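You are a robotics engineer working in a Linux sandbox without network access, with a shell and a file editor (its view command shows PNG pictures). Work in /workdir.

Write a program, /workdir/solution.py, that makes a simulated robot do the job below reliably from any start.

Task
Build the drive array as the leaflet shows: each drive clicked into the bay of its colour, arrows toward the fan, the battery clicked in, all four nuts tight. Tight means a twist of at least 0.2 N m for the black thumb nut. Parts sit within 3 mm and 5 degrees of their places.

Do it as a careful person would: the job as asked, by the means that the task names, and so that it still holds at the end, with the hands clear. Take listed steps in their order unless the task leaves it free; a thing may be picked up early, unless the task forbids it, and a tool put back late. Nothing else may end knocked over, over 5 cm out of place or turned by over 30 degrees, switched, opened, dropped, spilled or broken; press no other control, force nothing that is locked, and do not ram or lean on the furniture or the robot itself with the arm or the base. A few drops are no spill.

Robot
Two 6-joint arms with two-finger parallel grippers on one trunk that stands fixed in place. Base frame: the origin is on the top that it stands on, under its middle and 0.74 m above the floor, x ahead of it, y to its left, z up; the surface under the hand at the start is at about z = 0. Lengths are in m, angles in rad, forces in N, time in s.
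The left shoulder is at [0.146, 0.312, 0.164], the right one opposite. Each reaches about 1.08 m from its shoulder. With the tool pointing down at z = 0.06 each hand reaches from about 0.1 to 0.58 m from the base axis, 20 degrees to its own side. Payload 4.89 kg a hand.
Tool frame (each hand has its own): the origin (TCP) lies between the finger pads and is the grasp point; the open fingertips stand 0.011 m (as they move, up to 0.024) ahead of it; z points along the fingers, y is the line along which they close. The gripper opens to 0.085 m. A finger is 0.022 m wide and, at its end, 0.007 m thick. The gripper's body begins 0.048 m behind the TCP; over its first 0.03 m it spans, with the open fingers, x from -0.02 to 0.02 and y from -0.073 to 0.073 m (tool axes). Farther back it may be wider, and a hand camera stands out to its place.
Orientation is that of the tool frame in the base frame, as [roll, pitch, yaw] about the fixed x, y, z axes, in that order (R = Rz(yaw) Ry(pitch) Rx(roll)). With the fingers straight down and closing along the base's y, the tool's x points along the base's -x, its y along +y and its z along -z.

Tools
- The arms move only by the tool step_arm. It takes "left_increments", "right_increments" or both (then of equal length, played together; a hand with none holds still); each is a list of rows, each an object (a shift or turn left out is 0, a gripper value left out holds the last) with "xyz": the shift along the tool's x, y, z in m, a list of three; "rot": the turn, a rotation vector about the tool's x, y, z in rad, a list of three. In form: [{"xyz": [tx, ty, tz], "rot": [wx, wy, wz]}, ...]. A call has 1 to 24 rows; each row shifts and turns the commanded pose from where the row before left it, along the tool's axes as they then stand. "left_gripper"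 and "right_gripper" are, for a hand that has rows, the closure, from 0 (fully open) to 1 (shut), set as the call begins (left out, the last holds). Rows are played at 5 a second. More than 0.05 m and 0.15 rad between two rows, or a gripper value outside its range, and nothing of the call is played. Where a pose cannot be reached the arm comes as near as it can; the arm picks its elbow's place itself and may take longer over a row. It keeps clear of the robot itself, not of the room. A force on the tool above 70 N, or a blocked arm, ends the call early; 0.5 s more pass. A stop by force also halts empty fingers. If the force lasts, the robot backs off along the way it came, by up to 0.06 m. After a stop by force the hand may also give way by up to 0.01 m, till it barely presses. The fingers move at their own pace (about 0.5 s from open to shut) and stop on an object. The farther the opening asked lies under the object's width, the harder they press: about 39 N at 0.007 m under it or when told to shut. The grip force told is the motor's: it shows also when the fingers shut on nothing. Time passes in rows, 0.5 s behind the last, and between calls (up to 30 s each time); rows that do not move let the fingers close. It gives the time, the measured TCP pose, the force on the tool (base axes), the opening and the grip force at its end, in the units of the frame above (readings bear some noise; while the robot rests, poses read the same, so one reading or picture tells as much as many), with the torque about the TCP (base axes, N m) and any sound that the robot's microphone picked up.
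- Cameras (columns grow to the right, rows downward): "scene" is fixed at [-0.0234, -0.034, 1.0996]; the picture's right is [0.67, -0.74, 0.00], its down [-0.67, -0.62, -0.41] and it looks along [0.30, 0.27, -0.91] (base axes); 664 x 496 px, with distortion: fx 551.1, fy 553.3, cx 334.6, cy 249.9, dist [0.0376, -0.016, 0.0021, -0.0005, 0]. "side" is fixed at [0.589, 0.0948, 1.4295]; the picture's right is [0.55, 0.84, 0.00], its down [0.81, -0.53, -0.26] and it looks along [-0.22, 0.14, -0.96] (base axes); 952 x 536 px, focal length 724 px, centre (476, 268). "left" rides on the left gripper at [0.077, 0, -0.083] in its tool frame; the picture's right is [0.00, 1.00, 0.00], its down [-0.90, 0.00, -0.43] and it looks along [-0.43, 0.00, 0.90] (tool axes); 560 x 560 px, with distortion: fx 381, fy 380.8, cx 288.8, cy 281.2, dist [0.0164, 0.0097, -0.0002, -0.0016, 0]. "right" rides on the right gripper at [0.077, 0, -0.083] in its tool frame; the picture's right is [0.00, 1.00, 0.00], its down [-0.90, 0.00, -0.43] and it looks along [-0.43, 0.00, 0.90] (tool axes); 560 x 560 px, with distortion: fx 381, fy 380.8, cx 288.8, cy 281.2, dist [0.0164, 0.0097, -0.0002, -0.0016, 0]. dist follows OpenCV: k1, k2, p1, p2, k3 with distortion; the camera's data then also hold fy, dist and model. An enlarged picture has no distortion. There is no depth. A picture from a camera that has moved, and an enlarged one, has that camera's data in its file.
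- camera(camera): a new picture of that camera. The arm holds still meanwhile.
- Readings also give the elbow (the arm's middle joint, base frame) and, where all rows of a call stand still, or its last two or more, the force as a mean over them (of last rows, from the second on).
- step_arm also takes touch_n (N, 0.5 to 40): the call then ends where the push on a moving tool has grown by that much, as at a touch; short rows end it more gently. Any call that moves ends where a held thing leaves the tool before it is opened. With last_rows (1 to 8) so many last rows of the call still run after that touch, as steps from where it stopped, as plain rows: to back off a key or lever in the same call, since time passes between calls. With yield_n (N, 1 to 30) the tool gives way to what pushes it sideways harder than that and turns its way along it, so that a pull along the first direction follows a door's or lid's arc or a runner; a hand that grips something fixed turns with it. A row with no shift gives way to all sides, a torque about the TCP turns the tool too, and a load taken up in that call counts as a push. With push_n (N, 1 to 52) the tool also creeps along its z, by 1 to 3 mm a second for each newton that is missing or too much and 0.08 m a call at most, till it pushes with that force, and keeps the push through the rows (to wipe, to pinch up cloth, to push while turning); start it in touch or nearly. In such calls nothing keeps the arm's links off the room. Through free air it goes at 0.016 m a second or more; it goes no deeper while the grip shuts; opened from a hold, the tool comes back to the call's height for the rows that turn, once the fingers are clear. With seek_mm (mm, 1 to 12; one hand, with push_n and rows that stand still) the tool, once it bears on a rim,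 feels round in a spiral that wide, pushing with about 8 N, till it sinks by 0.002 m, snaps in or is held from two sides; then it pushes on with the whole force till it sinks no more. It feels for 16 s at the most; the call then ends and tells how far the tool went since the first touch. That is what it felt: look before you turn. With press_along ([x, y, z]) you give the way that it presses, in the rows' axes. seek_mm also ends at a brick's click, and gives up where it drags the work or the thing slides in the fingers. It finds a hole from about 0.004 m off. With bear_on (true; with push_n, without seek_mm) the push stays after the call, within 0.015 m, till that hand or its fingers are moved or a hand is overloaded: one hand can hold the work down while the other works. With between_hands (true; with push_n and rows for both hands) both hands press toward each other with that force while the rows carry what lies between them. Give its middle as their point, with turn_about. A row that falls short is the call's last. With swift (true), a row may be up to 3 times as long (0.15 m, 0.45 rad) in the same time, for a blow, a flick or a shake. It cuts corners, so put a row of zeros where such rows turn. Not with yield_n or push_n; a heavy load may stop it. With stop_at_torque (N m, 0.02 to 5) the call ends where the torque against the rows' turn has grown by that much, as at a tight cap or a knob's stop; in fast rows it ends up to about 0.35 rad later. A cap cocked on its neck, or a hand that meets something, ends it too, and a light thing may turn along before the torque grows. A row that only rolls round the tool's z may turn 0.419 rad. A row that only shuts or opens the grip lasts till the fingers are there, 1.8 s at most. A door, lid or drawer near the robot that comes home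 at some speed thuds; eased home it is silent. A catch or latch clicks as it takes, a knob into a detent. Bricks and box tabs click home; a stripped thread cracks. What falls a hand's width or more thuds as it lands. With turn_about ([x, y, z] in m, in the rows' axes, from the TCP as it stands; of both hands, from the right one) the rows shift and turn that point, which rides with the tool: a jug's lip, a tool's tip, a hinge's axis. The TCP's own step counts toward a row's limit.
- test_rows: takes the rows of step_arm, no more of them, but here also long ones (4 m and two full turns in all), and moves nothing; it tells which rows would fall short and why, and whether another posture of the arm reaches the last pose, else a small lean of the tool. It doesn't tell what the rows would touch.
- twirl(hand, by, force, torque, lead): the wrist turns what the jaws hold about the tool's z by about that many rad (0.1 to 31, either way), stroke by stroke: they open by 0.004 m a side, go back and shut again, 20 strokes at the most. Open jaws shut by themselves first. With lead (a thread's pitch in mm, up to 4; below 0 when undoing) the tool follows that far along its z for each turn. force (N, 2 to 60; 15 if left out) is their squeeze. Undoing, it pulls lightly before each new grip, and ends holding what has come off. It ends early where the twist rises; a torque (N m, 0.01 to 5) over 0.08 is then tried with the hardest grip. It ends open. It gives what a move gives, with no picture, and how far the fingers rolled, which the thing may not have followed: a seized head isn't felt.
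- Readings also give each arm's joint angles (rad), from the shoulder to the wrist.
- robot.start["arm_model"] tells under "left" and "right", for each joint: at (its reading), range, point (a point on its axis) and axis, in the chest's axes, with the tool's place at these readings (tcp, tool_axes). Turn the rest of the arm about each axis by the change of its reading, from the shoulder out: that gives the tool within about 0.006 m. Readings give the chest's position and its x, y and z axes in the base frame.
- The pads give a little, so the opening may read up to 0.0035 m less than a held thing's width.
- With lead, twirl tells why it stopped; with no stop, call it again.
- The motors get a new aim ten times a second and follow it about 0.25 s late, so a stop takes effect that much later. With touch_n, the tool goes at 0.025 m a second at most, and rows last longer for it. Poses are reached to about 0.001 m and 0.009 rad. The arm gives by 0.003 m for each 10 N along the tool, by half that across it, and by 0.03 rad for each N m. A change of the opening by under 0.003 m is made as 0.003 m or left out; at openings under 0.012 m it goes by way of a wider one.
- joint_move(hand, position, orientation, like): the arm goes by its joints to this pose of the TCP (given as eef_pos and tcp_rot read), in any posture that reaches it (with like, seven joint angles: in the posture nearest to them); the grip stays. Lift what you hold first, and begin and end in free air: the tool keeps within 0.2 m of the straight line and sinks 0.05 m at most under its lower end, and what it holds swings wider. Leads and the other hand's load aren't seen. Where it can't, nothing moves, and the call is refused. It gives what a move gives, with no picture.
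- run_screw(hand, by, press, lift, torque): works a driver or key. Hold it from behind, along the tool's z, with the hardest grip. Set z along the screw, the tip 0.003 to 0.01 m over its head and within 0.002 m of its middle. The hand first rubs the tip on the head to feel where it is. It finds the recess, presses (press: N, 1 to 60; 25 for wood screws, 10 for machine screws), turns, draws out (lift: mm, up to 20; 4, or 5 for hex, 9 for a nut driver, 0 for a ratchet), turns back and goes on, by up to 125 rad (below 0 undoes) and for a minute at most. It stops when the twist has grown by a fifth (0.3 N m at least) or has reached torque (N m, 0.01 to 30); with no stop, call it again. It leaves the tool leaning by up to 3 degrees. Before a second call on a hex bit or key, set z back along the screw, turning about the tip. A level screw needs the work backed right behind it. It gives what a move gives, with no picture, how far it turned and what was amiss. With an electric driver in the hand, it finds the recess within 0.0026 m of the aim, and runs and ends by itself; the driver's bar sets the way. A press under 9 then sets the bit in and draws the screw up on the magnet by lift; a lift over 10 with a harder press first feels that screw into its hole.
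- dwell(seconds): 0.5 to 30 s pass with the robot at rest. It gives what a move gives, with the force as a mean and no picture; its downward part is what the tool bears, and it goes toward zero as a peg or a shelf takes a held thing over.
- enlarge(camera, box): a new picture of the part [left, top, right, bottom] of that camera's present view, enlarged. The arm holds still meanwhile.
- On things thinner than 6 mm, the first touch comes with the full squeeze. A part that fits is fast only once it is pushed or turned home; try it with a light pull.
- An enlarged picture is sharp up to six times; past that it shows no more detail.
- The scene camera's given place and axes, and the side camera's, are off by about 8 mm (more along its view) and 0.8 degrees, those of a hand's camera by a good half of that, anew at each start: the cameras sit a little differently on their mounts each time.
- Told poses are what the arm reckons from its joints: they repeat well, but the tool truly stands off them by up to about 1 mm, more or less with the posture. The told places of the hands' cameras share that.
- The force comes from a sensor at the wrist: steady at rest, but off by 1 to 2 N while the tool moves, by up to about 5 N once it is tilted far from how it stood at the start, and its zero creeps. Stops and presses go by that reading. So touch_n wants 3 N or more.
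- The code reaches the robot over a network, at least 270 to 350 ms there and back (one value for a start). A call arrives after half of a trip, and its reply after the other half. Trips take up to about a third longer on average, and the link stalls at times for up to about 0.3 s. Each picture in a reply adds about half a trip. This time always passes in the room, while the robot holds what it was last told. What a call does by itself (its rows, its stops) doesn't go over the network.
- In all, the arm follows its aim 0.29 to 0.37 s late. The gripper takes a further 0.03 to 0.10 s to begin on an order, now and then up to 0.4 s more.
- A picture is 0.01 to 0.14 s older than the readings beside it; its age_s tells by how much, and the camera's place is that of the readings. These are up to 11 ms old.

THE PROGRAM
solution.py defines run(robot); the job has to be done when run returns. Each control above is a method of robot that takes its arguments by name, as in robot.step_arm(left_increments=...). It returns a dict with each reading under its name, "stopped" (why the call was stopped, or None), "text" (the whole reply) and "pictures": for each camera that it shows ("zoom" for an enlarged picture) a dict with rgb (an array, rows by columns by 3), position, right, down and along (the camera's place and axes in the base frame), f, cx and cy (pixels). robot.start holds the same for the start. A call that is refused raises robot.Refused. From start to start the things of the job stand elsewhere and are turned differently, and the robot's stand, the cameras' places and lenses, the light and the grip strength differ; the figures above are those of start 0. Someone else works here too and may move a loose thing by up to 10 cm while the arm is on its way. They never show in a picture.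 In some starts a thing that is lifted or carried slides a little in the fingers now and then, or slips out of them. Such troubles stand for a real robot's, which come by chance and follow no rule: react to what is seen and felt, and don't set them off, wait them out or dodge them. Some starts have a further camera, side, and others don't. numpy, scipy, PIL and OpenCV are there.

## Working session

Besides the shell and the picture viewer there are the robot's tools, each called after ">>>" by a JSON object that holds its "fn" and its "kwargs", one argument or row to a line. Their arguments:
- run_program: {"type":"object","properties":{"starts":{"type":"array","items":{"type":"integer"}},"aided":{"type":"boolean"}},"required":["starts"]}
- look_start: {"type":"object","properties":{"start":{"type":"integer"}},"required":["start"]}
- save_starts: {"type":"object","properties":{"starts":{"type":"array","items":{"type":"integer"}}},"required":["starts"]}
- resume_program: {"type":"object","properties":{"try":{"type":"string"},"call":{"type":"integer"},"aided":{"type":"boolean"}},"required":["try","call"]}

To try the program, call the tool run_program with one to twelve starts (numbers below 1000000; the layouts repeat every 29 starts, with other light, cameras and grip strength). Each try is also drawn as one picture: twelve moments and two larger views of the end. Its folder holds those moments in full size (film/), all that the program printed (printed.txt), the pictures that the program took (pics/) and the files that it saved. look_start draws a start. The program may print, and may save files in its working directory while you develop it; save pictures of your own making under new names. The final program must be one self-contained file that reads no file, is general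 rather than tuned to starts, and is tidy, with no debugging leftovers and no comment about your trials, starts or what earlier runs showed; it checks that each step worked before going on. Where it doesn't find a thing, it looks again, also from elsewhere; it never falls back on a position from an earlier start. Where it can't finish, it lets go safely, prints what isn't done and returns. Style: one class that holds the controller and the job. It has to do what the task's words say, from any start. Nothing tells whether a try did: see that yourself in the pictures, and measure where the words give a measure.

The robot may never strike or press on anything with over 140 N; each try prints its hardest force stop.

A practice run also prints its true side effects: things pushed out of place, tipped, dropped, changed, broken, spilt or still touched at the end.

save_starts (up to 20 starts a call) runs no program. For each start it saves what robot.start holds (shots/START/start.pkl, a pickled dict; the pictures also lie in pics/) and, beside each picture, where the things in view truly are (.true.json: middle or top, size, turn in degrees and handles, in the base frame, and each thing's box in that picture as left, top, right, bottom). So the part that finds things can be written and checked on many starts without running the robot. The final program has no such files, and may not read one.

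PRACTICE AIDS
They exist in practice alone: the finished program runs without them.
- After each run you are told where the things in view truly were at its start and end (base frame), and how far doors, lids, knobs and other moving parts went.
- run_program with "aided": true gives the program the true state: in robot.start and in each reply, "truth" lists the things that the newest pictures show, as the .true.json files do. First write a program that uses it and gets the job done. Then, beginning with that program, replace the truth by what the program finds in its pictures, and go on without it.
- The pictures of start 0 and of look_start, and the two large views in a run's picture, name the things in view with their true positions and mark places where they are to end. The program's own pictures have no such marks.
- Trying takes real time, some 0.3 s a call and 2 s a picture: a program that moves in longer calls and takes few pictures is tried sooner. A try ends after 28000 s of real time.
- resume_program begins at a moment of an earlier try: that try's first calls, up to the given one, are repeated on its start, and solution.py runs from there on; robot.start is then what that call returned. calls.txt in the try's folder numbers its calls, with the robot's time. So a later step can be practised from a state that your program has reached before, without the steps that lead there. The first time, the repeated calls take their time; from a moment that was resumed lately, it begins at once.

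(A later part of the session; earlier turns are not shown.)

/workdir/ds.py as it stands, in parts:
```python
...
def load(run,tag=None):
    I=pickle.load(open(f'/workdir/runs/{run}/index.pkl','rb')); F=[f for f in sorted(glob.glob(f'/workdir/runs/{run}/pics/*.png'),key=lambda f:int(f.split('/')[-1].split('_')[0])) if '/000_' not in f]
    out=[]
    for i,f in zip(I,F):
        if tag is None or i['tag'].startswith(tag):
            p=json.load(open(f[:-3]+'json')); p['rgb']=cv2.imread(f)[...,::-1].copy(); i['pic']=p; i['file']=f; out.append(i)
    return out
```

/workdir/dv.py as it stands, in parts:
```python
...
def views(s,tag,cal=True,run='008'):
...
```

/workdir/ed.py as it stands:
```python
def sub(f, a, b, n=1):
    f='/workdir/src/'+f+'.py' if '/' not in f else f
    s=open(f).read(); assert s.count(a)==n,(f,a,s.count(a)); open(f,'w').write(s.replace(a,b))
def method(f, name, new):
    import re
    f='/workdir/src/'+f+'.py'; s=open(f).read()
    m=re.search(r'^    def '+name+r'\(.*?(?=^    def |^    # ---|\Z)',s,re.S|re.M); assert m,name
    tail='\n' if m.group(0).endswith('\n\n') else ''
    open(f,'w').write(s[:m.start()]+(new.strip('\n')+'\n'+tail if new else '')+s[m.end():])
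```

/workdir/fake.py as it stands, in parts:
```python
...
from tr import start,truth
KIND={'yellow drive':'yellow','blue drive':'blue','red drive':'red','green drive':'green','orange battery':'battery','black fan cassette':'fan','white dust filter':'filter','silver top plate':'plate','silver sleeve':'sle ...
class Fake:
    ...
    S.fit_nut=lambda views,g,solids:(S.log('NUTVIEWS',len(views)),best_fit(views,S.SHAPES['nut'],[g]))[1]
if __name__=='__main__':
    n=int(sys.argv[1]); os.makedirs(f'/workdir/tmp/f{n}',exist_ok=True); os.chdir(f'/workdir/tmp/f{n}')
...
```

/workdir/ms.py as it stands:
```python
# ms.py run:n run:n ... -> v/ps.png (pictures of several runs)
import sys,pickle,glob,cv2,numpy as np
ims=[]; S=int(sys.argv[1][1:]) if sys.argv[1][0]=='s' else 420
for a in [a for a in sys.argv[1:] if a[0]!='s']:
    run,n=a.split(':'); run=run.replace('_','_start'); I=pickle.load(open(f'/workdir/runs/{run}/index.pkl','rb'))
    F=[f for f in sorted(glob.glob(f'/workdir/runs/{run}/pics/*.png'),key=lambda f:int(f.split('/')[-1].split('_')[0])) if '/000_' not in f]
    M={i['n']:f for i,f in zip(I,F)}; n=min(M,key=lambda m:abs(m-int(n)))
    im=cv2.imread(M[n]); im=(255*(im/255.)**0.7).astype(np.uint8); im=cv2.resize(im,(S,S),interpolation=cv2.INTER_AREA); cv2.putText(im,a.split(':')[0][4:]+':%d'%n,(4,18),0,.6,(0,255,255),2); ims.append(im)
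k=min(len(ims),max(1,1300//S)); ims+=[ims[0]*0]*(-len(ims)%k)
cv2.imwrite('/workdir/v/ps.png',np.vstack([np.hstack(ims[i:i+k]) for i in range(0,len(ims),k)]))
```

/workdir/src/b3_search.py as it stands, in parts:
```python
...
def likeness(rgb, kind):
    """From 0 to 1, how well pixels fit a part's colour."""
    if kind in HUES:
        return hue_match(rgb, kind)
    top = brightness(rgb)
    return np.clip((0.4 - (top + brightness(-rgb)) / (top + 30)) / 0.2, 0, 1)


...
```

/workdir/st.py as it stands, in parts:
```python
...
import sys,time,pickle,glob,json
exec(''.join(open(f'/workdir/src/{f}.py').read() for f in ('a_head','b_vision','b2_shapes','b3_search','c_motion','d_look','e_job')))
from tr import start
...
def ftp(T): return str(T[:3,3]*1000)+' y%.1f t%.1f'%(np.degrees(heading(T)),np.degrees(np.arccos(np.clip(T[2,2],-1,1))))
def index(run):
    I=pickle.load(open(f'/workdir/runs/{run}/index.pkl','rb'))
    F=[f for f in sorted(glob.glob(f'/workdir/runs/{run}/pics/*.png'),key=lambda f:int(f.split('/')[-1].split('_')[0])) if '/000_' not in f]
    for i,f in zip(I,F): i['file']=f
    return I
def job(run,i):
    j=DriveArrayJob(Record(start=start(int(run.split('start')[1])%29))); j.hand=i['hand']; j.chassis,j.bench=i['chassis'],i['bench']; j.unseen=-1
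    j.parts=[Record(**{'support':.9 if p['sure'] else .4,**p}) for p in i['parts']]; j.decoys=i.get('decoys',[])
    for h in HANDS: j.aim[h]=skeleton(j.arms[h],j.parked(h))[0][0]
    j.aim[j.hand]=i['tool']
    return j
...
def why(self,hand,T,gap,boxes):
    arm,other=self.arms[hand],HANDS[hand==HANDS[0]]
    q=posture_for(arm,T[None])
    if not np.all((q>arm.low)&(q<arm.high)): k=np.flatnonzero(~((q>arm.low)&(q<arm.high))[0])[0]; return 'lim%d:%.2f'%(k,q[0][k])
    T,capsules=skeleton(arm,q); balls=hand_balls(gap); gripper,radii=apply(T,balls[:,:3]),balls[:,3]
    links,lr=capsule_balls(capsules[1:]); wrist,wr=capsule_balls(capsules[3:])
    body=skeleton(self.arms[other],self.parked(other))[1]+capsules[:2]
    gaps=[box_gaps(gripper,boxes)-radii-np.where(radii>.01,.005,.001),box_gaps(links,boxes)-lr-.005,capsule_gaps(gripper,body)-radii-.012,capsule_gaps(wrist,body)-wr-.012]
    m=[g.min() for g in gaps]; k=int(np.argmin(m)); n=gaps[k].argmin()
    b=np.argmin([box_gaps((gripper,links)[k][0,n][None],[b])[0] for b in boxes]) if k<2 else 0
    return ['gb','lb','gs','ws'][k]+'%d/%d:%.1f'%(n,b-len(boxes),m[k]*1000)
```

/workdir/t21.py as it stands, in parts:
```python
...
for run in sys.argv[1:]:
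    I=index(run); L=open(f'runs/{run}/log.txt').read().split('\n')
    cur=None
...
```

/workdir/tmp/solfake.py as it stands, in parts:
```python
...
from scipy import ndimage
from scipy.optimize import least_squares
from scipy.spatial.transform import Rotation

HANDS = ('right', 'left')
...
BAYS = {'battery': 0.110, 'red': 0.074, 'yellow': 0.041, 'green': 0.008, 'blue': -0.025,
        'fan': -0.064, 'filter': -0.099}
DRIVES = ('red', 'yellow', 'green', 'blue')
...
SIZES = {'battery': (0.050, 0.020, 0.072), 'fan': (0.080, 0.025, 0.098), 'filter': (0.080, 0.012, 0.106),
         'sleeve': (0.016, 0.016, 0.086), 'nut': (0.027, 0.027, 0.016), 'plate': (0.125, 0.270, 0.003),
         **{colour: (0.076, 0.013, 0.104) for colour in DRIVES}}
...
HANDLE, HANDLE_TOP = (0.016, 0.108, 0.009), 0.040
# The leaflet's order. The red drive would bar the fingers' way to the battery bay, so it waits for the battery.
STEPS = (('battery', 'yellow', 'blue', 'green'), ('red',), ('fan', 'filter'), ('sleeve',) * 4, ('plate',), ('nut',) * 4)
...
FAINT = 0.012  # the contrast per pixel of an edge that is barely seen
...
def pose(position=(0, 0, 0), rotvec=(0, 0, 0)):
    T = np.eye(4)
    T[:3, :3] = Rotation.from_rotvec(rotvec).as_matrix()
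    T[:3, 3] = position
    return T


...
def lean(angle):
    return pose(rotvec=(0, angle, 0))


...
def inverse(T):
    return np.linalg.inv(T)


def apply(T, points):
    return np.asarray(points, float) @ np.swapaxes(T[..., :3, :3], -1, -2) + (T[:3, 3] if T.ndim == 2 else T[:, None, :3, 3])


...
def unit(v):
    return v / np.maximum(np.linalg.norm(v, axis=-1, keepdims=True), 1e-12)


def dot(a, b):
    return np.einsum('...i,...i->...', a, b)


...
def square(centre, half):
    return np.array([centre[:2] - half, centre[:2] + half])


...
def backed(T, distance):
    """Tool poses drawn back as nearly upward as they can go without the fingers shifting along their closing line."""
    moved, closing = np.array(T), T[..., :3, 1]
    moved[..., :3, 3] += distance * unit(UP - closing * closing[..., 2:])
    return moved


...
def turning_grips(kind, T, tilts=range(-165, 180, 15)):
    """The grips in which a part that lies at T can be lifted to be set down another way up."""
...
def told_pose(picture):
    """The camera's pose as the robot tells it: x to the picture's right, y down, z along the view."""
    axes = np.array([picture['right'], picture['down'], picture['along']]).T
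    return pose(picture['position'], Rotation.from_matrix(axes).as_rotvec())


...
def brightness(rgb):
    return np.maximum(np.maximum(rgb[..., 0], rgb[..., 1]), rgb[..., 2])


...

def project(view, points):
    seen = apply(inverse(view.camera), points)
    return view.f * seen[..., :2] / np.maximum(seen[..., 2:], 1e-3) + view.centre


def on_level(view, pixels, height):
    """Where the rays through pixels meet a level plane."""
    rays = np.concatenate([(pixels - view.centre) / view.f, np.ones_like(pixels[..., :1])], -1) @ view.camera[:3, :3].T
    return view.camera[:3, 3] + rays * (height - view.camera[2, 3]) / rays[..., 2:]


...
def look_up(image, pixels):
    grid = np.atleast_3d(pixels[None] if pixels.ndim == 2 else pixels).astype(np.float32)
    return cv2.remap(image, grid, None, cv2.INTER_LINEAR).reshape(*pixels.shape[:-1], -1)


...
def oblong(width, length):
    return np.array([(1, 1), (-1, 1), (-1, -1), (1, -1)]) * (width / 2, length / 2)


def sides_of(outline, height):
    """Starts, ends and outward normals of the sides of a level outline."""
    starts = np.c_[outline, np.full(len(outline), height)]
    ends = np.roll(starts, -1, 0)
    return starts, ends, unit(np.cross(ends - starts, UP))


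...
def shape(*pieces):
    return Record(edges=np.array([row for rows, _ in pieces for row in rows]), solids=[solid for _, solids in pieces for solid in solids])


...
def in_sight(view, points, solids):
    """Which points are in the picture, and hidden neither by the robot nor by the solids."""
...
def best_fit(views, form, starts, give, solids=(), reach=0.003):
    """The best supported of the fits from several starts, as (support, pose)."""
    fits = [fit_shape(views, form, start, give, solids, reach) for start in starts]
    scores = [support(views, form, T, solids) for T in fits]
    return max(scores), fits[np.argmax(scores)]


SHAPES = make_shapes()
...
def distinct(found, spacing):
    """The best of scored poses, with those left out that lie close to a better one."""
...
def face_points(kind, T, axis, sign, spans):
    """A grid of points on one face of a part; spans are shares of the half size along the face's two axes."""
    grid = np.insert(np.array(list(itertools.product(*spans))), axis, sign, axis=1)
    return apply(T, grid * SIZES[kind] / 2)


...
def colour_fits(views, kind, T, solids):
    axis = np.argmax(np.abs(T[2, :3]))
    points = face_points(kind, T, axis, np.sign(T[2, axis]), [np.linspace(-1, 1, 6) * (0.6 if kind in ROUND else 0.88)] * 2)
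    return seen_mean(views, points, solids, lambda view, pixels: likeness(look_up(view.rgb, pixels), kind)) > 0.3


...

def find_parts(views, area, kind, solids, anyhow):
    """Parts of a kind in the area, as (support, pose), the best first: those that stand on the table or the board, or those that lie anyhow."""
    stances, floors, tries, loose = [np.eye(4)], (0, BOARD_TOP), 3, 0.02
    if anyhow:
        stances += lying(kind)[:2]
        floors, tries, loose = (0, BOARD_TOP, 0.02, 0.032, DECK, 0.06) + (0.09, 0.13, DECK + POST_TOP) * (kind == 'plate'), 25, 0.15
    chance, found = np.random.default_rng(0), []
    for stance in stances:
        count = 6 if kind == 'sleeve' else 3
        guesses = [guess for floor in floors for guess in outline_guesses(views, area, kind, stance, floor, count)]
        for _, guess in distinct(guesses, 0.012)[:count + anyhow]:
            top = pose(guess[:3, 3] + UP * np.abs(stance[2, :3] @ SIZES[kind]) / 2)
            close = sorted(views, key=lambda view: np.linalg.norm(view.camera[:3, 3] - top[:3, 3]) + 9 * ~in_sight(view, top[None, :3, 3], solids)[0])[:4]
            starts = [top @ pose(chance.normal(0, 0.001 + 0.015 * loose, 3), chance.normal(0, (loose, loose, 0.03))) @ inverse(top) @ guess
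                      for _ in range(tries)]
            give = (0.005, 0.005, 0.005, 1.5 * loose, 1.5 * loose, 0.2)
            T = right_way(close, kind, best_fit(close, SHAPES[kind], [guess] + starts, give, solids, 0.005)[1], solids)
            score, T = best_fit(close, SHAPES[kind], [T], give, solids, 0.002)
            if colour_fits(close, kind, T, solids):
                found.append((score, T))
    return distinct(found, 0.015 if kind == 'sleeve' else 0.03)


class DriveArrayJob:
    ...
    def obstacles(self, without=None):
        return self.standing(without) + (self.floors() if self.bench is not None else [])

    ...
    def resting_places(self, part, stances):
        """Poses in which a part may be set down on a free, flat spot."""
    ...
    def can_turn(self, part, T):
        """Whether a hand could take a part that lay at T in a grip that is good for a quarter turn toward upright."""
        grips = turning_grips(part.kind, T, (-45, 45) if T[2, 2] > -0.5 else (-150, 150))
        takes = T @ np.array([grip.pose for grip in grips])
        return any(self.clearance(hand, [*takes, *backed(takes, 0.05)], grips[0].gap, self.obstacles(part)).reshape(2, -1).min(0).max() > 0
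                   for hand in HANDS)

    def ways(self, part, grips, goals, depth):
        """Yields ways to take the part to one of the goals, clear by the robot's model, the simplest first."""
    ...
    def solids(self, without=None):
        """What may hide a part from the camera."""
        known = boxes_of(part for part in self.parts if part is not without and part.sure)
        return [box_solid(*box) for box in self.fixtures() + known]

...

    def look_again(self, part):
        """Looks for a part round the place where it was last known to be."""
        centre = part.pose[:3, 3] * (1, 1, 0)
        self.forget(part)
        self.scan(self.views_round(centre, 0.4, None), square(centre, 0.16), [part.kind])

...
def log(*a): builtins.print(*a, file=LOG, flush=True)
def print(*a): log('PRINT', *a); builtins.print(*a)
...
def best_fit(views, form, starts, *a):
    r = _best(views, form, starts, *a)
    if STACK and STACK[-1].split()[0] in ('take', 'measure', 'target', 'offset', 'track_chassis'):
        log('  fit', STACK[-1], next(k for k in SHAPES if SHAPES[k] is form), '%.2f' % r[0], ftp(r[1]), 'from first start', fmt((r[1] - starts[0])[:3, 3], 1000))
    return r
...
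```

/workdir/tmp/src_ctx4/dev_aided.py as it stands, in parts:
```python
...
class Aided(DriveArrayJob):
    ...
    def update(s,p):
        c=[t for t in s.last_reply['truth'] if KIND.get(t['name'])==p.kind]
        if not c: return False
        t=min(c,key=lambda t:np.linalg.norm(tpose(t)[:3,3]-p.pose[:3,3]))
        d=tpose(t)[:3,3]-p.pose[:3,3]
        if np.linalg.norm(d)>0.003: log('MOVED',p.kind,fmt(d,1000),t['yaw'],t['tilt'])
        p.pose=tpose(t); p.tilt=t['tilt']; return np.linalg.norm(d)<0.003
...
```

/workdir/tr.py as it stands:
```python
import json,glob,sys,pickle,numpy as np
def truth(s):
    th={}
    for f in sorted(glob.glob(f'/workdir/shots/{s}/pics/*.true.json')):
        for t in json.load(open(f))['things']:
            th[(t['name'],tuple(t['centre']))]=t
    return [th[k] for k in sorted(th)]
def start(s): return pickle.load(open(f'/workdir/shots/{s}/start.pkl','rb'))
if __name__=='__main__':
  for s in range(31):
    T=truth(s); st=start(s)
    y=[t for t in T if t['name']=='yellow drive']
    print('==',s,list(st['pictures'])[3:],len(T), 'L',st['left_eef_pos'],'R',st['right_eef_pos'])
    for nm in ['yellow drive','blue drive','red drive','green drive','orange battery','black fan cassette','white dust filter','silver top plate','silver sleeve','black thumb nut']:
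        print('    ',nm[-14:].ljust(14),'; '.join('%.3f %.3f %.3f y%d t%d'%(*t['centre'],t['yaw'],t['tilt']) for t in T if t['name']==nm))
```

```bash
cd /workdir; cat > t26.py <<'EOF'
exec(open('st.py').read())
import collections
def state(run,n,kind):
    I=index(run); i=min(I,key=lambda i:abs(i['n']-n)); j=job(run,i); return j,[p for p in j.parts if p.kind==kind][0]
for run,n,kind in (('016_start87',238,'yellow'),('016_start87',264,'yellow'),('016_start85',240,'blue')):
    j,p=state(run,n,kind)
    if n==238: p.pose=p.source
    print(run,ftp(p.pose),p.pose[:3,2], [(q.kind,ftp(q.pose),round(q.support,2)) for q in j.parts if q is not p and np.linalg.norm(q.pose[:2,3]-p.pose[:2,3])<.13])
    boxes=j.obstacles(p)
    for h in HANDS:
        out=[]
        for g in turning_grips(kind,p.pose,(-90,-75,-60,-45,-30,30,45,60,75,90)):
            T=p.pose@g.pose
            if T[2,2]<-.4 and g.cost in (0,0.5):
                out.append('%d,%.0f:%s|%s'%(np.degrees(np.arccos(-g.pose[2,2])),g.cost*4,why(j,h,T,g.gap,boxes)[0],why(j,h,backed(T,.05),g.gap,boxes)[0]))
        print(' ',h,' '.join(out))
    print(' spots',{tuple(np.round(T[:2,3],2)) for T in j.resting_places(p,[np.eye(4)])})
EOF
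sed -i "s/return 'lim%d:%.2f'%(k,q\[0\]\[k\])/return ['lim%d:%.2f'%(k,q[0][k])]/; s/return \['gb','lb','gs','ws'\]\[k\]+'%d\/%d:%.1f'%(n,b-len(boxes),m\[k\]\*1000)/return [['gb','lb','gs','ws'][k]+'%d\/%d:%.0f'%(n,b-len(boxes),m[k]*1000)]/" st.py; python t26.py; python -c "import cv2; print(cv2.__version__, hasattr(cv2,'createLineSegmentDetector'))"
```

```text
016_start87 [427.  432.7  14. ] y-0.7 t90.6 [ 0.  1. -0.] []
  right 90,0:lim1:nan|lim1:nan 90,2:lim1:nan|lim1:nan 75,0:lim1:nan|lim1:nan 75,2:lim1:nan|lim1:nan 59,0:lim1:nan|lim1:nan 59,2:lim1:nan|lim1:nan 45,0:lim1:nan|lim1:nan 45,2:lim1:nan|lim1:nan 29,0:lim1:nan|lim1:nan 29,2:lim1:nan|lim1:nan 30,0:lim1:nan|lim1:nan 30,2:lim1:nan|lim1:nan 45,0:lim1:nan|lim1:nan 45,2:lim1:nan|lim1:nan 59,0:lim1:nan|lim1:nan 59,2:lim1:nan|lim1:nan 75,0:lim1:nan|lim1:nan 75,2:lim1:nan|lim1:nan 89,0:lim1:nan|lim1:nan 89,2:lim1:nan|lim1:nan
  left 90,0:gb4/-2:7|lb0/-23:34 90,2:gb4/-2:14|lb0/-23:34 75,0:gb11/-2:4|lb0/-23:14 75,2:gb11/-2:11|lb0/-23:13 59,0:lb0/-23:-2|lb0/-23:-2 59,2:lb0/-23:-3|lb0/-23:-3 45,0:lb0/-23:-20|lb0/-23:-20 45,2:lb0/-23:-21|lb0/-23:-21 29,0:lb0/-23:-25|lb0/-23:-25 29,2:lb0/-23:-26|lb0/-23:-26 30,0:gb0/-3:-40|lb0/-23:-25 30,2:gb0/-3:-37|lb0/-23:-26 45,0:lb0/-23:-20|lb0/-23:-20 45,2:lb0/-23:-21|lb0/-23:-21 59,0:lb0/-23:-2|lb0/-23:-2 59,2:lb0/-23:-3|lb0/-23:-3 75,0:gb31/-2:4|lb0/-23:14 75,2:gb31/-2:11|lb0/-23:13 89,0:gb26/-2:7|lb0/-23:34 89,2:gb26/-2:14|lb0/-23:34
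 spots {(np.float64(0.11), np.float64(0.12)), (np.float64(0.43), np.float64(0.48))}
4.12.0 TrueTraceback (most recent call last):
  File "/workdir/t26.py", line 6, in <module>
    j,p=state(run,n,kind)
        ~~~~~^^^^^^^^^^^^
  File "/workdir/t26.py", line 4, in state
    I=index(run); i=min(I,key=lambda i:abs(i['n']-n)); j=job(run,i); return j,[p for p in j.parts if p.kind==kind][0]
                                                                              ~~~~~~~~~~~~~~~~~~~~~~~~~~~~~~~~~~~~^^^
IndexError: list index out of range
```

```bash
cd /workdir; cat > t26.py <<'EOF'
exec(open('st.py').read())
def state(run,n,kind):
    I=index(run); i=min((i for i in I if any(p['kind']==kind for p in i['parts'])),key=lambda i:abs(i['n']-n)); j=job(run,i); return j,[p for p in j.parts if p.kind==kind][0]
def report(j,p,tilts=(-75,-60,-45,-30,30,45,60,75)):
    kind=p.kind
    print(ftp(p.pose),p.pose[:3,2], [(q.kind,ftp(q.pose),round(q.support,2)) for q in j.parts if q is not p and np.linalg.norm(q.pose[:2,3]-p.pose[:2,3])<.13])
    boxes=j.obstacles(p)
    for h in HANDS:
        out=[]
        for g in turning_grips(kind,p.pose,tilts):
            T=p.pose@g.pose
            if T[2,2]<-.4 and g.cost in (0.5,):
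                w=why(j,h,T,g.gap,boxes)[0]
                if 'nan' not in w: out.append('%.0f:%s|%s'%(np.degrees(np.arccos(-g.pose[2,2])),w,why(j,h,backed(T,.05),g.gap,boxes)[0]))
        print(' ',h,' '.join(out))
    print(' spots',[tuple(np.round(T[:2,3]*1000).astype(int).tolist()) for T in j.resting_places(p,[np.eye(4)])[::8]])
if __name__=='__main__':
  for run,n,kind in (('016_start87',246,'yellow'),('016_start85',211,'blue')):
    j,p=state(run,n,kind); report(j,p,(-90,-75,-60,-45,-30,30,45,60,75,90))
    print(j.can_turn(p,p.pose))
    goals=j.resting_places(p,[np.eye(4)])
    print([(w.hand,w.cost) for w in j.ways(p,turning_grips(kind,p.pose),goals,.015)][:3])
EOF
python t26.py
```

```text
[427.3 480.8  14.8] y-179.9 t90.0 [ 0. -1.  0.] []
  right 75:gb29/-2:12|lim2:0.16 60:gb29/-2:8|gb19/-16:37 45:lb21/-15:0|gb20/-22:22 30:lb21/-15:-56|lb22/-15:-28 30:lb21/-15:-56|gb0/-8:-33 45:gb0/-8:-31|gb0/-8:2 60:gb13/-2:8|gb36/-16:37 75:gb13/-2:12|lim2:0.16
  left 90:gb26/-2:15|lb0/-23:20 75:gb29/-2:12|gb19/-16:30 60:gb29/-2:8|gb19/-16:37 45:gb29/-2:4|gb20/-22:22 30:lb22/-22:-18|gb20/-22:18 30:gb0/-2:-43|gb0/-8:-33 45:gb0/-8:-31|gb0/-8:2 60:gb13/-2:8|gb36/-16:37 75:gb13/-2:12|gb36/-16:30 90:gb4/-2:15|lb0/-23:20
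 spots [(428, 479), (108, 119)]
True
[('left', np.float64(1.4067735918387752)), ('left', np.float64(1.6480220349075572)), ('left', np.float64(1.6518200182215512))]
[100.7  10.7  10.5] y-148.3 t92.7 [-0.5  0.9 -0. ] [('nut', '[ 81.1 -75.6   8. ] y0.0 t0.0', np.float64(0.9))]
  right 30:gb0/-3:-47|ws9/-36:-47 45:gb5/-36:-21|gb8/-36:-18 60:gb19/-36:-39|gb9/-36:-6 75:gb19/-36:-31|gb9/-36:-4 90:gb19/-36:-25|gb13/-36:-2 90:gb36/-36:-25|gb29/-36:-2 75:gb36/-36:-31|gb23/-36:-4 60:gb36/-36:-39|gb23/-36:-6 45:gb27/-36:-21|gb22/-36:-18 30:ws9/-36:-46|ws9/-36:-47
  left 30:ws9/-36:-64|lim2:2.81 45:lim2:2.83|lim2:2.84 60:gb19/-36:-39|gb9/-36:-6 75:gb19/-36:-31|gb9/-36:-4 90:gb19/-36:-25|gb13/-36:-2 90:gb36/-36:-25|gb29/-36:-2 75:gb36/-36:-31|gb23/-36:-4 60:gb36/-36:-39|gb23/-36:-6 45:lim2:2.83|lim2:2.84 30:ws9/-36:-64|lim2:2.81
 spots [(57, 130), (377, 330), (98, -150)]
False
[]
```

```bash
cd /workdir; grep -h "TEST " runs/016_start87/log.txt | grep -v DROP | head -4 | cut -c1-290; echo; grep -h " TEST " runs/01[356]*/log.txt | grep -v DROP | sed 's/^[0-9]* //; s/[0-9.]\+/N/g' | cut -c1-150 | sort | uniq -c | sort -rn | head
```

```text
      7 TEST left hand would fall short: row N, N, N, N, N, N, N, N, N, N, N (row N: the arm would meet the other arm; short by N m and N rad; another posture
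      5 TEST right hand would fall short: row N, N, N, N, N, N (row N: the arm would meet the other arm; short by N m and N rad; no clear posture reaches the 
      5 TEST right hand would fall short: row N, N (row N: the arm would meet the robot's body; short by N m and N rad; no clear posture reaches the last pose
      5 TEST right hand would fall short: row N (row N: the arm would meet the robot's body; short by N m and N rad; no clear posture reaches the last pose fr
      5 TEST left hand would fall short: row N, N, N, N, N, N, N, N, N, N, N, N, N, N (row N: the arm would meet the other arm; short by N m and N rad; anothe
      4 TEST right hand would fall short: row N, N, N, N, N, N, N (row N: the arm would meet the other arm; short by N m and N rad; no clear posture reaches t
      3 TEST right hand would fall short: row N, N (row N: the arm would meet the other arm; short by N m and N rad; no clear posture reaches the last pose fr
      3 TEST left hand would fall short: row N, N, N, N, N, N, N, N, N, N, N, N, N, N, N, N, N, N, N, N, N, N (row N: the arm would meet the other arm; short 
      2 TEST right hand would fall short: row N, N, N, N, N, N, N, N (row N: the arm would meet the robot's body; short by N m and N rad; another posture of t
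      2 TEST right hand would fall short: row N, N, N, N (row N: the arm would meet the other arm; short by N m and N rad; no clear posture reaches the last p
```

```bash
cd /workdir; grep -E "pic (inspect)" runs/016_start87/log.txt | cut -d' ' -f1 | tr '\n' ' '; python ms.py s320 016_87:217 016_87:220 016_87:223 016_87:245 016_87:248 016_87:251 016_85:208 016_85:211
```

```text
(no output)
```

View /workdir/v/ps.png

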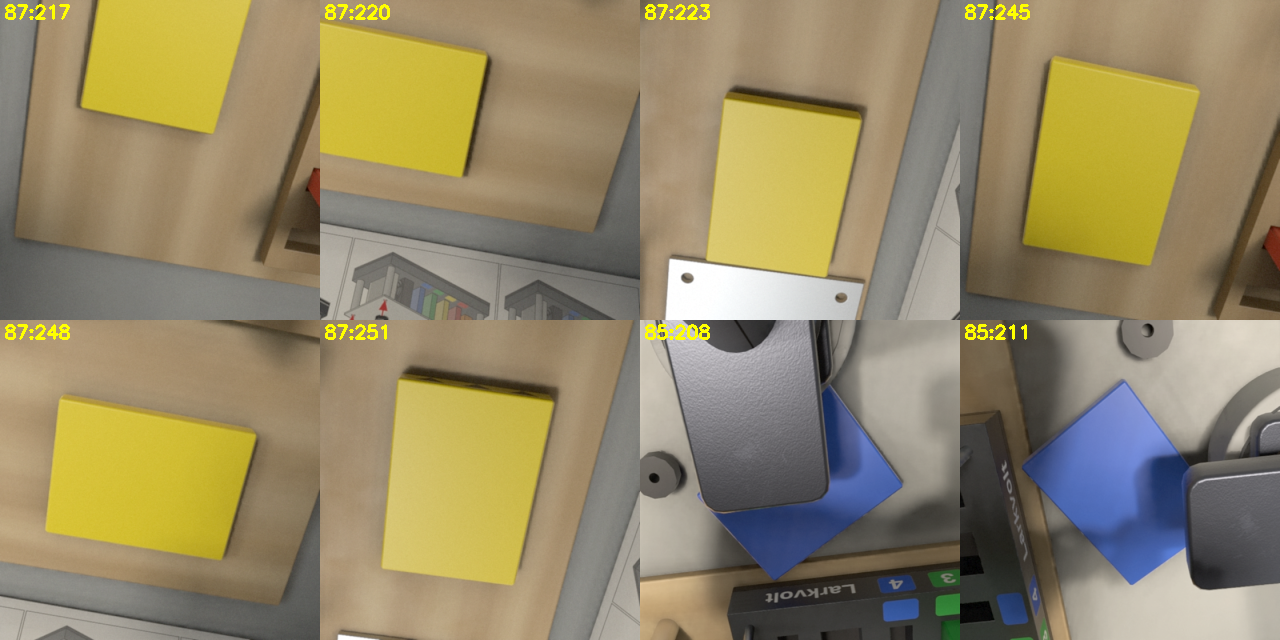

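```bash
cd /workdir
python - <<'EOF'
from ed import *
sub('b3_search','''def find_parts(views, area, kind, solids, anyhow):''','''def straight_edges(view):
    """Rays (n, 2, 3) through the ends of the longer straight edges in a view."""
    layers = np.uint8(np.sqrt(255 * np.array([brightness(view.rgb), -brightness(-view.rgb)])))
    found = [cv2.createLineSegmentDetector(quant=1).detect(layer)[0] for layer in layers]
    ends = np.concatenate([np.empty((0, 1, 4))] + [ends for ends in found if ends is not None]).reshape(-1, 2, 2)
    ends = ends[np.linalg.norm(ends[:, 1] - ends[:, 0], axis=1) > 0.05 * view.f]
    return unit(on_level(view, ends, 0) - view.camera[:3, 3])


def edges_in_space(views, area):
    """Ends (n, 2, 3) of the straight edges over the area that pairs of views agree on."""
    found = [np.empty((0, 2, 3))]
    for (view, rays), (other, spans) in itertools.combinations([(view, straight_edges(view)) for view in views], 2):
        eye, base = view.camera[:3, 3], other.camera[:3, 3] - view.camera[:3, 3]
        planes = unit(np.cross(spans[:, 0], spans[:, 1]))
        ends = eye + rays[:, None] * ((planes @ base)[:, None] / np.einsum('iek,jk->ije', rays, planes))[..., None]
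        span = spans[:, 1] - spans[:, 0]
        along = dot(unit(ends - eye - base) - spans[:, :1], span[:, None]) / dot(span, span)[:, None]
        overlap = np.ptp(along.clip(0, 1), axis=-1) / np.maximum(np.ptp(along, axis=-1), 1)
        crossing = np.abs(unit(np.cross(rays[:, 0], rays[:, 1])) @ planes.T) < 0.985
        inside = np.all((ends > (*area[0], -0.005)) & (ends < (*area[1], 0.22)), axis=(2, 3))
        found.append(ends[(overlap > 0.5) & crossing & inside])
    return np.concatenate(found)


def corner_guesses(views, area, kind):
    """Poses of a flat part, lying anyhow, that put a corner of it where two edges meet at a right angle: (score, pose)."""
    ends, size = edges_in_space(views, area), np.array(SIZES[kind])
    ends = np.concatenate([ends, ends[:, ::-1]])
    starts, lengths, ways = ends[:, 0], np.linalg.norm(ends[:, 1] - ends[:, 0], axis=1), unit(ends[:, 1] - ends[:, 0])
    found, (thin, short, long) = [], np.argsort(size)
    for i, k in KDTree(starts).query_pairs(0.035) if len(starts) else []:
        for a, b in ((i, k), (k, i)) if abs(ways[i] @ ways[k]) < 0.15 else []:
            axes = np.zeros((3, 3))
            axes[long], axes[thin] = ways[a], unit(np.cross(ways[a], ways[b]))
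            axes[short] = np.cross(axes[thin], axes[long])
            gap = axes @ (starts[b] - starts[a])
            reaches = np.array([lengths[a] - gap[long], lengths[b] + gap[short]])
            if abs(gap[thin]) < 0.004 and max(gap[long], -gap[short]) < 0.005 and np.all(reaches < size[[long, short]] + 0.006):
                centre = starts[a] + axes[long] * (gap[long] + size[long] / 2) + axes[short] * size[short] / 2
                axes[thin] *= np.sign(np.linalg.det(axes))
                for side in (-1, 1):
                    found.append((lengths[a] + lengths[b], pose(centre + side * axes[thin] * size[thin] / 2, Rotation.from_matrix(axes.T).as_rotvec())))
    return found


def find_parts(views, area, kind, solids, anyhow):''')
sub('a_head','from scipy.optimize import least_squares\n','from scipy.optimize import least_squares\nfrom scipy.spatial import KDTree\n')
EOF
cat > t27.py <<'EOF'
# general pose search on the drop cases
exec(open('st.py').read())
import re
NAME={'red':'red drive','yellow':'yellow drive','green':'green drive','blue':'blue drive','battery':'orange battery','fan':'black fan cassette','filter':'white dust filter'}
def cases(runs):
    for run in runs:
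        I=index(run); L=open(f'runs/{run}/log.txt').read().split('\n')
        for k,l in enumerate(L):
            if l.startswith('DROP'):
                kind=l.split()[1]; n=int(L[k-1].split()[0]); tr=eval(l[l.index('[('):] if '[(' in l else '[]'); c=np.array(l[l.index('[')+1:l.index(']')].split(),float)/1000
                V=[i for i in I if i['n']>n and 'look_again' in i['tag']][:3]
                yield run,kind,c,tr,V
if __name__=='__main__':
  for run,kind,c,tr,V in cases(sorted(r.split('/')[1] for r in glob.glob('runs/016_*'))):
    j=job(run,V[0]); views=[view(i) for i in V]; area=square(c,.25); t=time.time(); solids=j.solids()
    G=corner_guesses(views,area,kind); n0=len(G); t1=time.time()-t
    G=[(s,T) for s,T in distinct(G,.004) if colour_fits(views,kind,T,solids)]
    R=distinct([best_fit(views,SHAPES[kind],[T],(.005,)*3+(.15,)*3,solids,.004) for s,T in G[:300]],.02)
    print(run[9:],kind,tr[0][1:],n0,len(G),'%.1f %.1fs'%(t1,time.time()-t),' '.join('%.2f/%.0f'%(s,1000*np.linalg.norm(T[:3,3]-tr[0][1])) for s,T in R[:4]))
EOF
OMP_NUM_THREADS=1 python t27.py
```

```text
Still running in the background as job /tmp/bash_jobs.1000/0c8221cc2868 (pid 9037).
```

```bash
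cat /tmp/bash_jobs.1000/0c8221cc2868/stdout /tmp/bash_jobs.1000/0c8221cc2868/stderr | cut -c1-200; ps aux | grep t27 | head -2
```

```text
agent     9062  0.0  0.0   4320  2624 ?        S    12:23   0:00 grep t27
```

```bash
kill -- -$(cat /tmp/bash_jobs.1000/0c8221cc2868/pid); cd /workdir; cat > t28.py <<'EOF'
__name__='x'; exec(open('t27.py').read())
for run,kind,c,tr,V in list(cases(['016_start82','016_start95']))[::3]:
    j=job(run,V[0]); views=[view(i) for i in V]; area=square(c,.25); t=time.time()
    print([len(straight_edges(v)) for v in views]); E=edges_in_space(views,area); print(len(E),time.time()-t,flush=True)
    # third view check
    P=E[:,:1]+(E[:,1:]-E[:,:1])*np.linspace(.1,.9,8)[:,None]; sc=[]
    for v in views:
        px=project(v,P.reshape(-1,3)).reshape(-1,8,2); d=unit(px[:,-1]-px[:,0]); x,y=-d[:,1:],d[:,:1]; f=look_up(v.edges,px[:32000])
        s=np.maximum(f[...,0]*(x*x-y*y)+f[...,1]*2*x*y,0); sc.append((s/(s+FAINT**2)).mean(1))
    sc=np.sort(sc,0); print([(sc[0]>th).sum() for th in (.1,.3,.5,.7)])
EOF
OMP_NUM_THREADS=1 timeout 200 python t28.py
```

```text
[390, 385, 508]
3203 0.5148277282714844
[np.int64(2340), np.int64(1464), np.int64(911), np.int64(616)]
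[477, 466, 509]
5063 0.6475613117218018
[np.int64(3537), np.int64(2443), np.int64(1679), np.int64(1179)]
```

```bash
cd /workdir; python - <<'EOF'
import re
f='src/b3_search.py'; s=open(f).read()
a=s.index('def corner_guesses'); b=s.index('def find_parts')
s=s[:a]+'''def face_match(views, kind, faces, outline):
    """For many poses of one face with this outline, roughly how well its edges and its colour fit the views."""
    starts, ends, _ = sides_of(outline, 0)
    rim = starts[:, None] + (ends - starts)[:, None] * np.linspace(0.1, 0.9, 6)[:, None]
    edges = colour = cover = 0
    for view in views:
        field = cv2.GaussianBlur(view.edges / (np.linalg.norm(view.edges, axis=-1, keepdims=True) + FAINT ** 2), (0, 0), 0.005 * view.f)
        layers = np.dstack([field, likeness(view.rgb, kind), np.ones_like(view.clear)]) * view.clear[..., None]
        pixels, inner = (project(view, apply(faces, share * rim.reshape(-1, 3))).reshape(-1, 4, 6, 2) for share in (1, 0.8))
        x, y = np.moveaxis(unit(pixels[:, :, -1:] - pixels[:, :, :1]), -1, 0)
        on, within = (look_up(layers, places.reshape(-1, 24, 2)).reshape(-1, 4, 6, 4) for places in (pixels, inner))
        edges += np.mean(on[..., 0] * (y * y - x * x) - on[..., 1] * 2 * x * y, axis=2)
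        colour, cover = colour + within[..., 2].mean((1, 2)), cover + on[..., 3].mean((1, 2))
    return np.sqrt(np.maximum(edges, 0) / (cover[:, None] + 0.7)).mean(1) ** 2 * (0.1 + colour / (cover + 0.7))


def corner_guesses(views, area, kind, count):
    """Poses of a flat part that lies anyhow, with a corner of its large face where two edges meet at a right angle."""
    ends, order = edges_in_space(views, area), np.argsort(SIZES[kind])[::-1]
    ends, (long, short, thin) = np.concatenate([ends, ends[:, ::-1]]), np.array(SIZES[kind])[order]
    lengths, ways = np.linalg.norm(ends[:, 1] - ends[:, 0], axis=1), unit(ends[:, 1] - ends[:, 0])
    pairs = KDTree(ends[:, 0]).query_pairs(0.03, output_type='ndarray')
    pairs = pairs[np.abs(dot(ways[pairs[:, 0]], ways[pairs[:, 1]])) < 0.15]
    a, b = np.concatenate([pairs, pairs[:, ::-1]]).T
    normals = unit(np.cross(ways[a], ways[b]))
    faces = np.tile(np.eye(4), (len(a), 1, 1))
    faces[:, :3, :3] = np.stack([ways[a], np.cross(normals, ways[a]), normals], -1)
    x, y, z = np.einsum('nij,ni->jn', faces[:, :3, :3], ends[b, 0] - ends[a, 0])
    faces[:, :3, 3] = ends[a, 0] + (x + long / 2)[:, None] * ways[a] + short / 2 * faces[:, :3, 1]
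    fitting = (np.abs(z) < 0.004) & (np.maximum(x, -y) < 0.005) & (lengths[a] - x < long + 0.006) & (lengths[b] + y < short + 0.006)
    faces = faces[fitting][np.argsort(-(lengths[a] + lengths[b])[fitting])[:30000]]
    if not len(faces):
        return []
    scores = face_match(views, kind, faces, oblong(long, short))
    turn = np.eye(4)
    turn[:3, :3] = np.eye(3)[order] * np.linalg.det(np.eye(3)[order])
    best = distinct([(scores[k], faces[k]) for k in np.argsort(-scores)[:20 * count]], 0.006)[:count]
    return [face @ pose((0, 0, side * thin / 2)) @ turn for _, face in best for side in (-1, 1)]


'''+s[b:]
s=s.replace('''def project(view, points):''','''def project(view, points):''')
open(f,'w').write(s)
EOF
cat > /tmp/main27 <<'EOF'
if __name__=='__main__':
  for run,kind,c,tr,V in cases(sorted(r.split('/')[1] for r in glob.glob('runs/016_*'))):
    j=job(run,V[0]); views=[view(i) for i in V]; area=square(c,.25); t=time.time(); solids=j.solids()
    G=corner_guesses(views,area,kind,25); t1=time.time()-t
    F=[best_fit(views,SHAPES[kind],[T],(.005,)*3+(.15,)*3,solids,.004) for T in G]
    R=distinct([f for f in F if colour_fits(views,kind,f[1],solids)],.02)
    first=[k for k,f in enumerate(F) if np.linalg.norm(f[1][:3,3]-tr[0][1])<.005][:1]
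    print(run[9:],kind,tr[0][1:],first,'%.1f %.1fs'%(t1,time.time()-t),' '.join('%.2f/%.0f'%(s,1000*np.linalg.norm(T[:3,3]-tr[0][1])) for s,T in R[:4]),flush=True)
EOF
sed -i "/^if __name__/,\$d" t27.py; cat /tmp/main27 >> t27.py; OMP_NUM_THREADS=1 timeout 400 python t27.py
```

```text
102 battery ([0.358, 0.318, 0.045], -117.0, 0) [0] 0.8 1.2s 0.84/1 0.38/25 0.35/38 0.31/54
102 filter ([0.294, -0.017, 0.065], -104.0, 31) [0] 0.6 0.8s 0.80/1 0.57/273 0.45/117
104 battery ([0.28, 0.251, 0.069], 90.0, 4) [1] 0.6 1.0s 0.79/1 0.42/26 0.39/28 0.38/32
104 fan ([0.247, 0.089, 0.1], -90.0, 41) [1] 0.6 1.1s 0.68/1 0.51/92 0.45/122 0.44/96
107 red ([0.153, 0.286, 0.011], 0.0, 88) [] 0.7 1.3s 0.33/53 0.30/108 0.28/29 0.26/74
107 filter ([0.425, -0.015, 0.062], -90.0, 0) [3] 0.5 0.9s 0.80/1 0.51/192 0.48/175 0.41/193
82 red ([0.219, 0.187, 0.101], -88.0, 42) [0] 0.6 1.0s 0.70/2 0.37/52 0.30/39 0.30/30
82 fan ([0.375, -0.105, 0.058], -89.0, 0) [] 0.6 1.0s 0.53/233 0.49/167 0.49/265 0.46/180
83 blue ([0.297, 0.247, 0.065], -79.0, 36) [1] 0.5 1.0s 0.71/2 0.40/19 0.36/22 0.25/26
83 filter ([0.074, -0.035, 0.029], -32.0, 90) [0] 0.7 1.2s 0.82/1 0.41/200 0.37/361 0.36/245
84 blue ([0.29, 0.461, 0.061], -90.0, 0) [] 0.4 0.8s 
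84 filter ([0.085, 0.135, 0.053], -84.0, 180) [0] 0.5 1.0s 0.70/1 0.46/191 0.44/213 0.42/189
85 blue ([0.1, 0.01, 0.011], 0.0, 92) [0] 0.8 1.3s 0.68/1 0.41/21 0.36/21 0.34/41
85 filter ([0.256, -0.021, 0.098], -90.0, 0) [0] 0.7 1.2s 0.79/0 0.75/185 0.44/85 0.41/28
86 blue ([0.239, 0.31, 0.061], -89.0, 0) [1] 0.5 1.0s 0.79/1 0.48/21
86 fan ([0.228, 0.037, 0.086], -90.0, 14) [0] 0.6 1.1s 0.74/2 0.55/220 0.46/27 0.44/255
87 yellow ([0.161, 0.309, 0.011], 180.0, 91) [0] 0.7 1.1s 0.66/2 0.41/20 0.36/25 0.33/61
91 blue ([0.24, 0.31, 0.061], -89.0, 0) [1] 0.8 1.6s 0.81/1 0.46/24 0.26/20
91 fan ([0.479, 0.222, 0.047], 3.0, 32) [3] 1.0 1.1s 0.78/1 0.54/127 0.47/126 0.45/91
95 blue ([0.233, 0.05, 0.052], 30.0, 90) [0] 0.6 1.1s 0.74/1 0.42/31 0.35/35 0.31/22
95 fan ([0.532, -0.046, 0.024], 76.0, 82) [1] 0.8 1.5s 0.71/2 0.45/322 0.44/191 0.42/318
97 yellow ([0.469, 0.387, 0.019], 90.0, 90) [0] 0.8 1.3s 0.76/1 0.38/42 0.33/66 0.29/182
97 fan ([0.277, 0.187, 0.091], -91.0, 15) [7] 0.7 1.1s 0.63/2 0.51/227 0.46/40 0.45/28
```

```bash
cd /workdir; cat > t29.py <<'EOF'
exec(open('st.py').read())
def face(v,kind,T,axis,sign):
    s=np.array(SIZES[kind]); oth=[k for k in range(3) if k!=axis]
    P=face_points(kind,T,axis,sign,[np.linspace(-1.1,1.1,int(s[oth[0]]*1650)),np.linspace(1.1,-1.1,int(s[oth[1]]*1650))])
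    im=look_up(v.rgb,project(v,P).reshape(int(s[oth[0]]*1650),-1,2)).transpose(1,0,2)
    out=np.zeros((180,140,3),np.uint8); im=(255*(im/255)**.6).astype(np.uint8)[...,::-1]; out[:im.shape[0],:im.shape[1]]=im; return out
rows=[]
for run in ('016_start84','016_start107'):
    I=index(run); row=[]
    for kind in ('yellow','blue','battery','fan','filter'):
        for sign in (-1,1):
            best=(0,None)
            for i in I:
                for p,h in zip(i['parts'],i['held']):
                    if p['kind']==kind and p['sure'] and not h and i['tag'].split('/')[-1].split()[0] in('survey','calibrate','inspect','look_again') and p['support']>.6:
                        j=json.load(open(i['file'][:-3]+'json')); e=apply(inverse(p['pose']),j['position']); v=Record(camera=told_pose(j)@i['correction'],f=j['f'],centre=np.array([j['cx'],j['cy']]))
                        px=project(v,p['pose'][:3,3]); sc=sign*unit(e)[1]*j['f']/np.linalg.norm(e)
                        if np.all(np.abs(px-280)<230) and sc>best[0]: best=(sc,i,p)
            row.append(face(view(best[1]),kind,best[2]['pose'],1,sign) if best[1] else np.zeros((180,140,3),np.uint8))
    rows.append(np.hstack(row))
cv2.imwrite('v/a.png',np.vstack(rows))
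EOF
python t29.py
```

```text
(no output)
```

View /workdir/v/a.png

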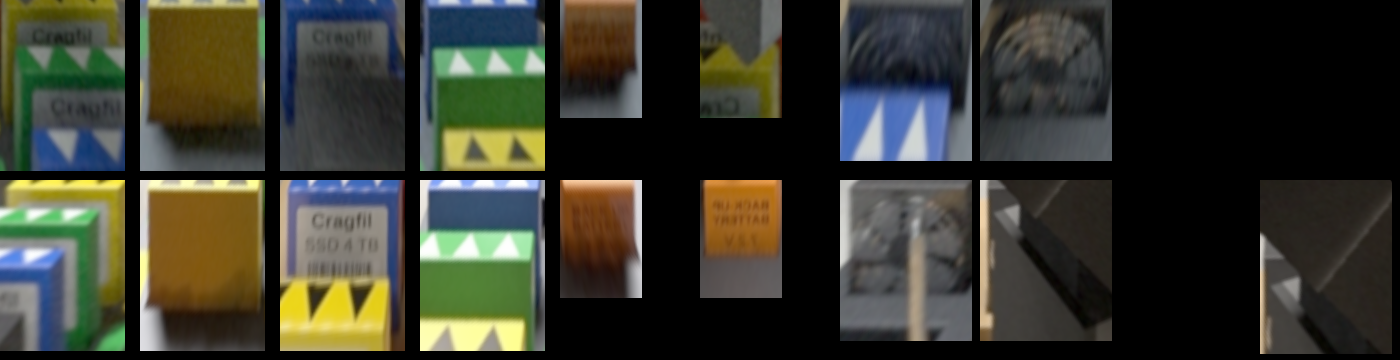

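```bash
cd /workdir; cat > t30.py <<'EOF'
__name__='x'; exec(open('t27.py').read())
import collections
def swings(views,kind,T,axis,sign,rows,solids):
    points=face_points(kind,T,axis,sign,[np.linspace(-.85,.85,16),rows]); out=[]
    for v in views:
        facing=sign*unit(v.camera[:3,3]-points.mean(0))@T[:3,axis]
        if facing<.15: continue
        seen=in_sight(v,points,solids).reshape(16,-1).all(0)
        if not seen.any(): continue
        shade=np.log(look_up(v.rgb,project(v,points))+15).reshape(16,-1,3)
        sw=np.abs(np.diff(shade,2,axis=0)).max(-1).mean(0)
        out.append((facing,seen.mean(),sw[seen].mean()))
    return out
def regions(kind):
    band=1-np.linspace(.008,.024,6)/(SIZES[kind][2]/2)
    R={'FU':(1,-1,band),'BU':(1,1,band),'FL':(1,-1,-band),'BL':(1,1,-band)}
    if kind in DRIVES: R.update({'T':(2,1,np.linspace(-.4,.4,3)),'B':(2,-1,np.linspace(-.4,.4,3))})
    return R
S=collections.defaultdict(list)
for run in sorted(r.split('/')[1] for r in glob.glob('runs/01[35]_*'))[::2]:
    I=index(run); last=[i for i in I if i['tag']=='prepare/calibrate'][-1]; j=job(run,last)
    V=[view(i) for i in I if i['tag']=='prepare/survey']
    for p in j.parts:
        if p.kind in BAYS and p.sure:
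            for r,a in regions(p.kind).items():
                S[('drive' if p.kind in DRIVES else p.kind,r)]+=[o[2] for o in swings(V,p.kind,p.pose,*a,j.solids(p)) if o[0]>.25]
for k in sorted(S):
    if S[k]: print(k,len(S[k]),np.round(np.percentile(S[k],[5,25,50,75,95])*1000))
for run,kind,c,tr,V in cases(sorted(r.split('/')[1] for r in glob.glob('runs/016_*'))):
    if not 20<tr[0][3]: continue
    j=job(run,V[0]); views=[view(i) for i in V]; solids=j.solids()
    F=[best_fit(views,SHAPES[kind],[T],(.005,)*3+(.15,)*3,solids,.004) for T in corner_guesses(views,square(c,.25),kind,8)]
    s,T=max(F,key=lambda f:f[0])
    if s>.6: print(run[9:],kind,'zup%.1f'%T[2,2],' '.join(r+':'+','.join('%.0f(%.1f)'%(o[2]*1000,o[0]) for o in oo) for r,a in regions(kind).items() if (oo:=swings(views,kind,T,*a,solids))))
EOF
OMP_NUM_THREADS=1 timeout 500 python t30.py
```

```text
('battery', 'BL') 23 [ 39.  54.  68.  99. 196.]
('battery', 'BU') 23 [ 90. 120. 163. 204. 291.]
('battery', 'FL') 3 [37. 39. 42. 44. 45.]
('battery', 'FU') 2 [153. 202. 263. 325. 374.]
('drive', 'FL') 47 [ 61.  83. 121. 232. 318.]
('drive', 'FU') 136 [148. 213. 288. 331. 391.]
('drive', 'T') 189 [ 492.  836.  927. 1006. 1116.]
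('fan', 'BL') 11 [166. 298. 371. 408. 437.]
('fan', 'BU') 14 [115. 129. 138. 245. 356.]
('fan', 'FL') 16 [163. 210. 264. 297. 336.]
('fan', 'FU') 15 [140. 230. 245. 293. 377.]
('filter', 'BL') 16 [ 56.  61.  75.  96. 106.]
('filter', 'BU') 12 [37. 50. 64. 84. 89.]
('filter', 'FL') 23 [50. 59. 67. 78. 87.]
('filter', 'FU') 23 [ 29.  33.  39.  45. 118.]
102 filter zup0.9 BU:66(0.3),51(0.8),40(0.5) BL:80(0.2),69(0.4)
104 fan zup-0.8 FU:180(0.5) FL:423(0.5)
82 red zup-0.8 BU:84(0.6),88(0.8),207(0.3) BL:303(0.6),407(0.9),353(0.4) B:347(0.2),863(0.4),935(0.9)
83 blue zup-0.8 FU:23(0.3),32(0.7),29(0.8) FL:26(0.4),29(0.8),30(0.8) B:918(0.9),671(0.4),538(0.3)
83 filter zup0.0 FU:29(0.8) FL:18(0.9),35(0.8),26(0.9)
84 filter zup-1.0 FU:59(0.2) BU:68(0.2) BL:40(0.3)
85 blue zup0.0 FU:7(0.9),6(1.0),11(0.8) FL:84(0.9),66(0.9),46(0.7)
87 yellow zup0.0 FU:106(0.9),107(1.0),382(0.8) FL:291(0.9),238(1.0),214(0.8) T:221(0.2) B:97(0.2)
91 fan zup0.8 FU:606(0.8),598(0.7),157(0.2) FL:248(0.7),243(0.6),140(0.2)
95 blue zup0.0 BU:13(0.9),19(0.9),9(0.9) BL:13(0.9),17(1.0),6(0.9)
95 fan zup-0.2 FU:201(0.6),242(0.7) FL:464(0.7),657(0.8),645(1.0)
97 yellow zup-0.0 FU:424(0.9),291(0.7),305(0.7) FL:59(0.9),68(0.8),71(0.8) B:85(0.2),291(0.6),76(0.4)
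```

```bash
cd /workdir; cat > t31.py <<'EOF'
__name__='x'; exec(open('t27.py').read())
src=open('t29.py').read(); exec(src[src.index('def face'):src.index('rows=[]')])
row=[]
for run,kind,c,tr,V in cases(['016_start83','016_start95','016_start91','016_start102','016_start84','016_start85','016_start97']):
    if kind in DRIVES and run!='016_start97': continue
    j=job(run,V[0]); views=[view(i) for i in V]; solids=j.solids()
    F=[best_fit(views,SHAPES[kind],[T],(.005,)*3+(.15,)*3,solids,.004) for T in corner_guesses(views,square(c,.25),kind,8)]
    s,T=max(F,key=lambda f:f[0])
    if T[2,2]<0: T=T@lean(np.pi)
    v=max(views,key=lambda v:abs(unit(apply(inverse(T),v.camera[:3,3]))[1])); row.append(face(v,kind,T,1,np.sign(apply(inverse(T),v.camera[:3,3])[1]))); print(run,kind,tr[0][3],end=';')
cv2.imwrite('v/a.png',np.hstack(row))
EOF
OMP_NUM_THREADS=1 python t31.py
```

```text
016_start83 filter 90;016_start95 fan 82;016_start91 fan 32;016_start102 battery 0;016_start102 filter 31;016_start84 filter 180;016_start85 filter 0;016_start97 yellow 90;016_start97 fan 15;
```

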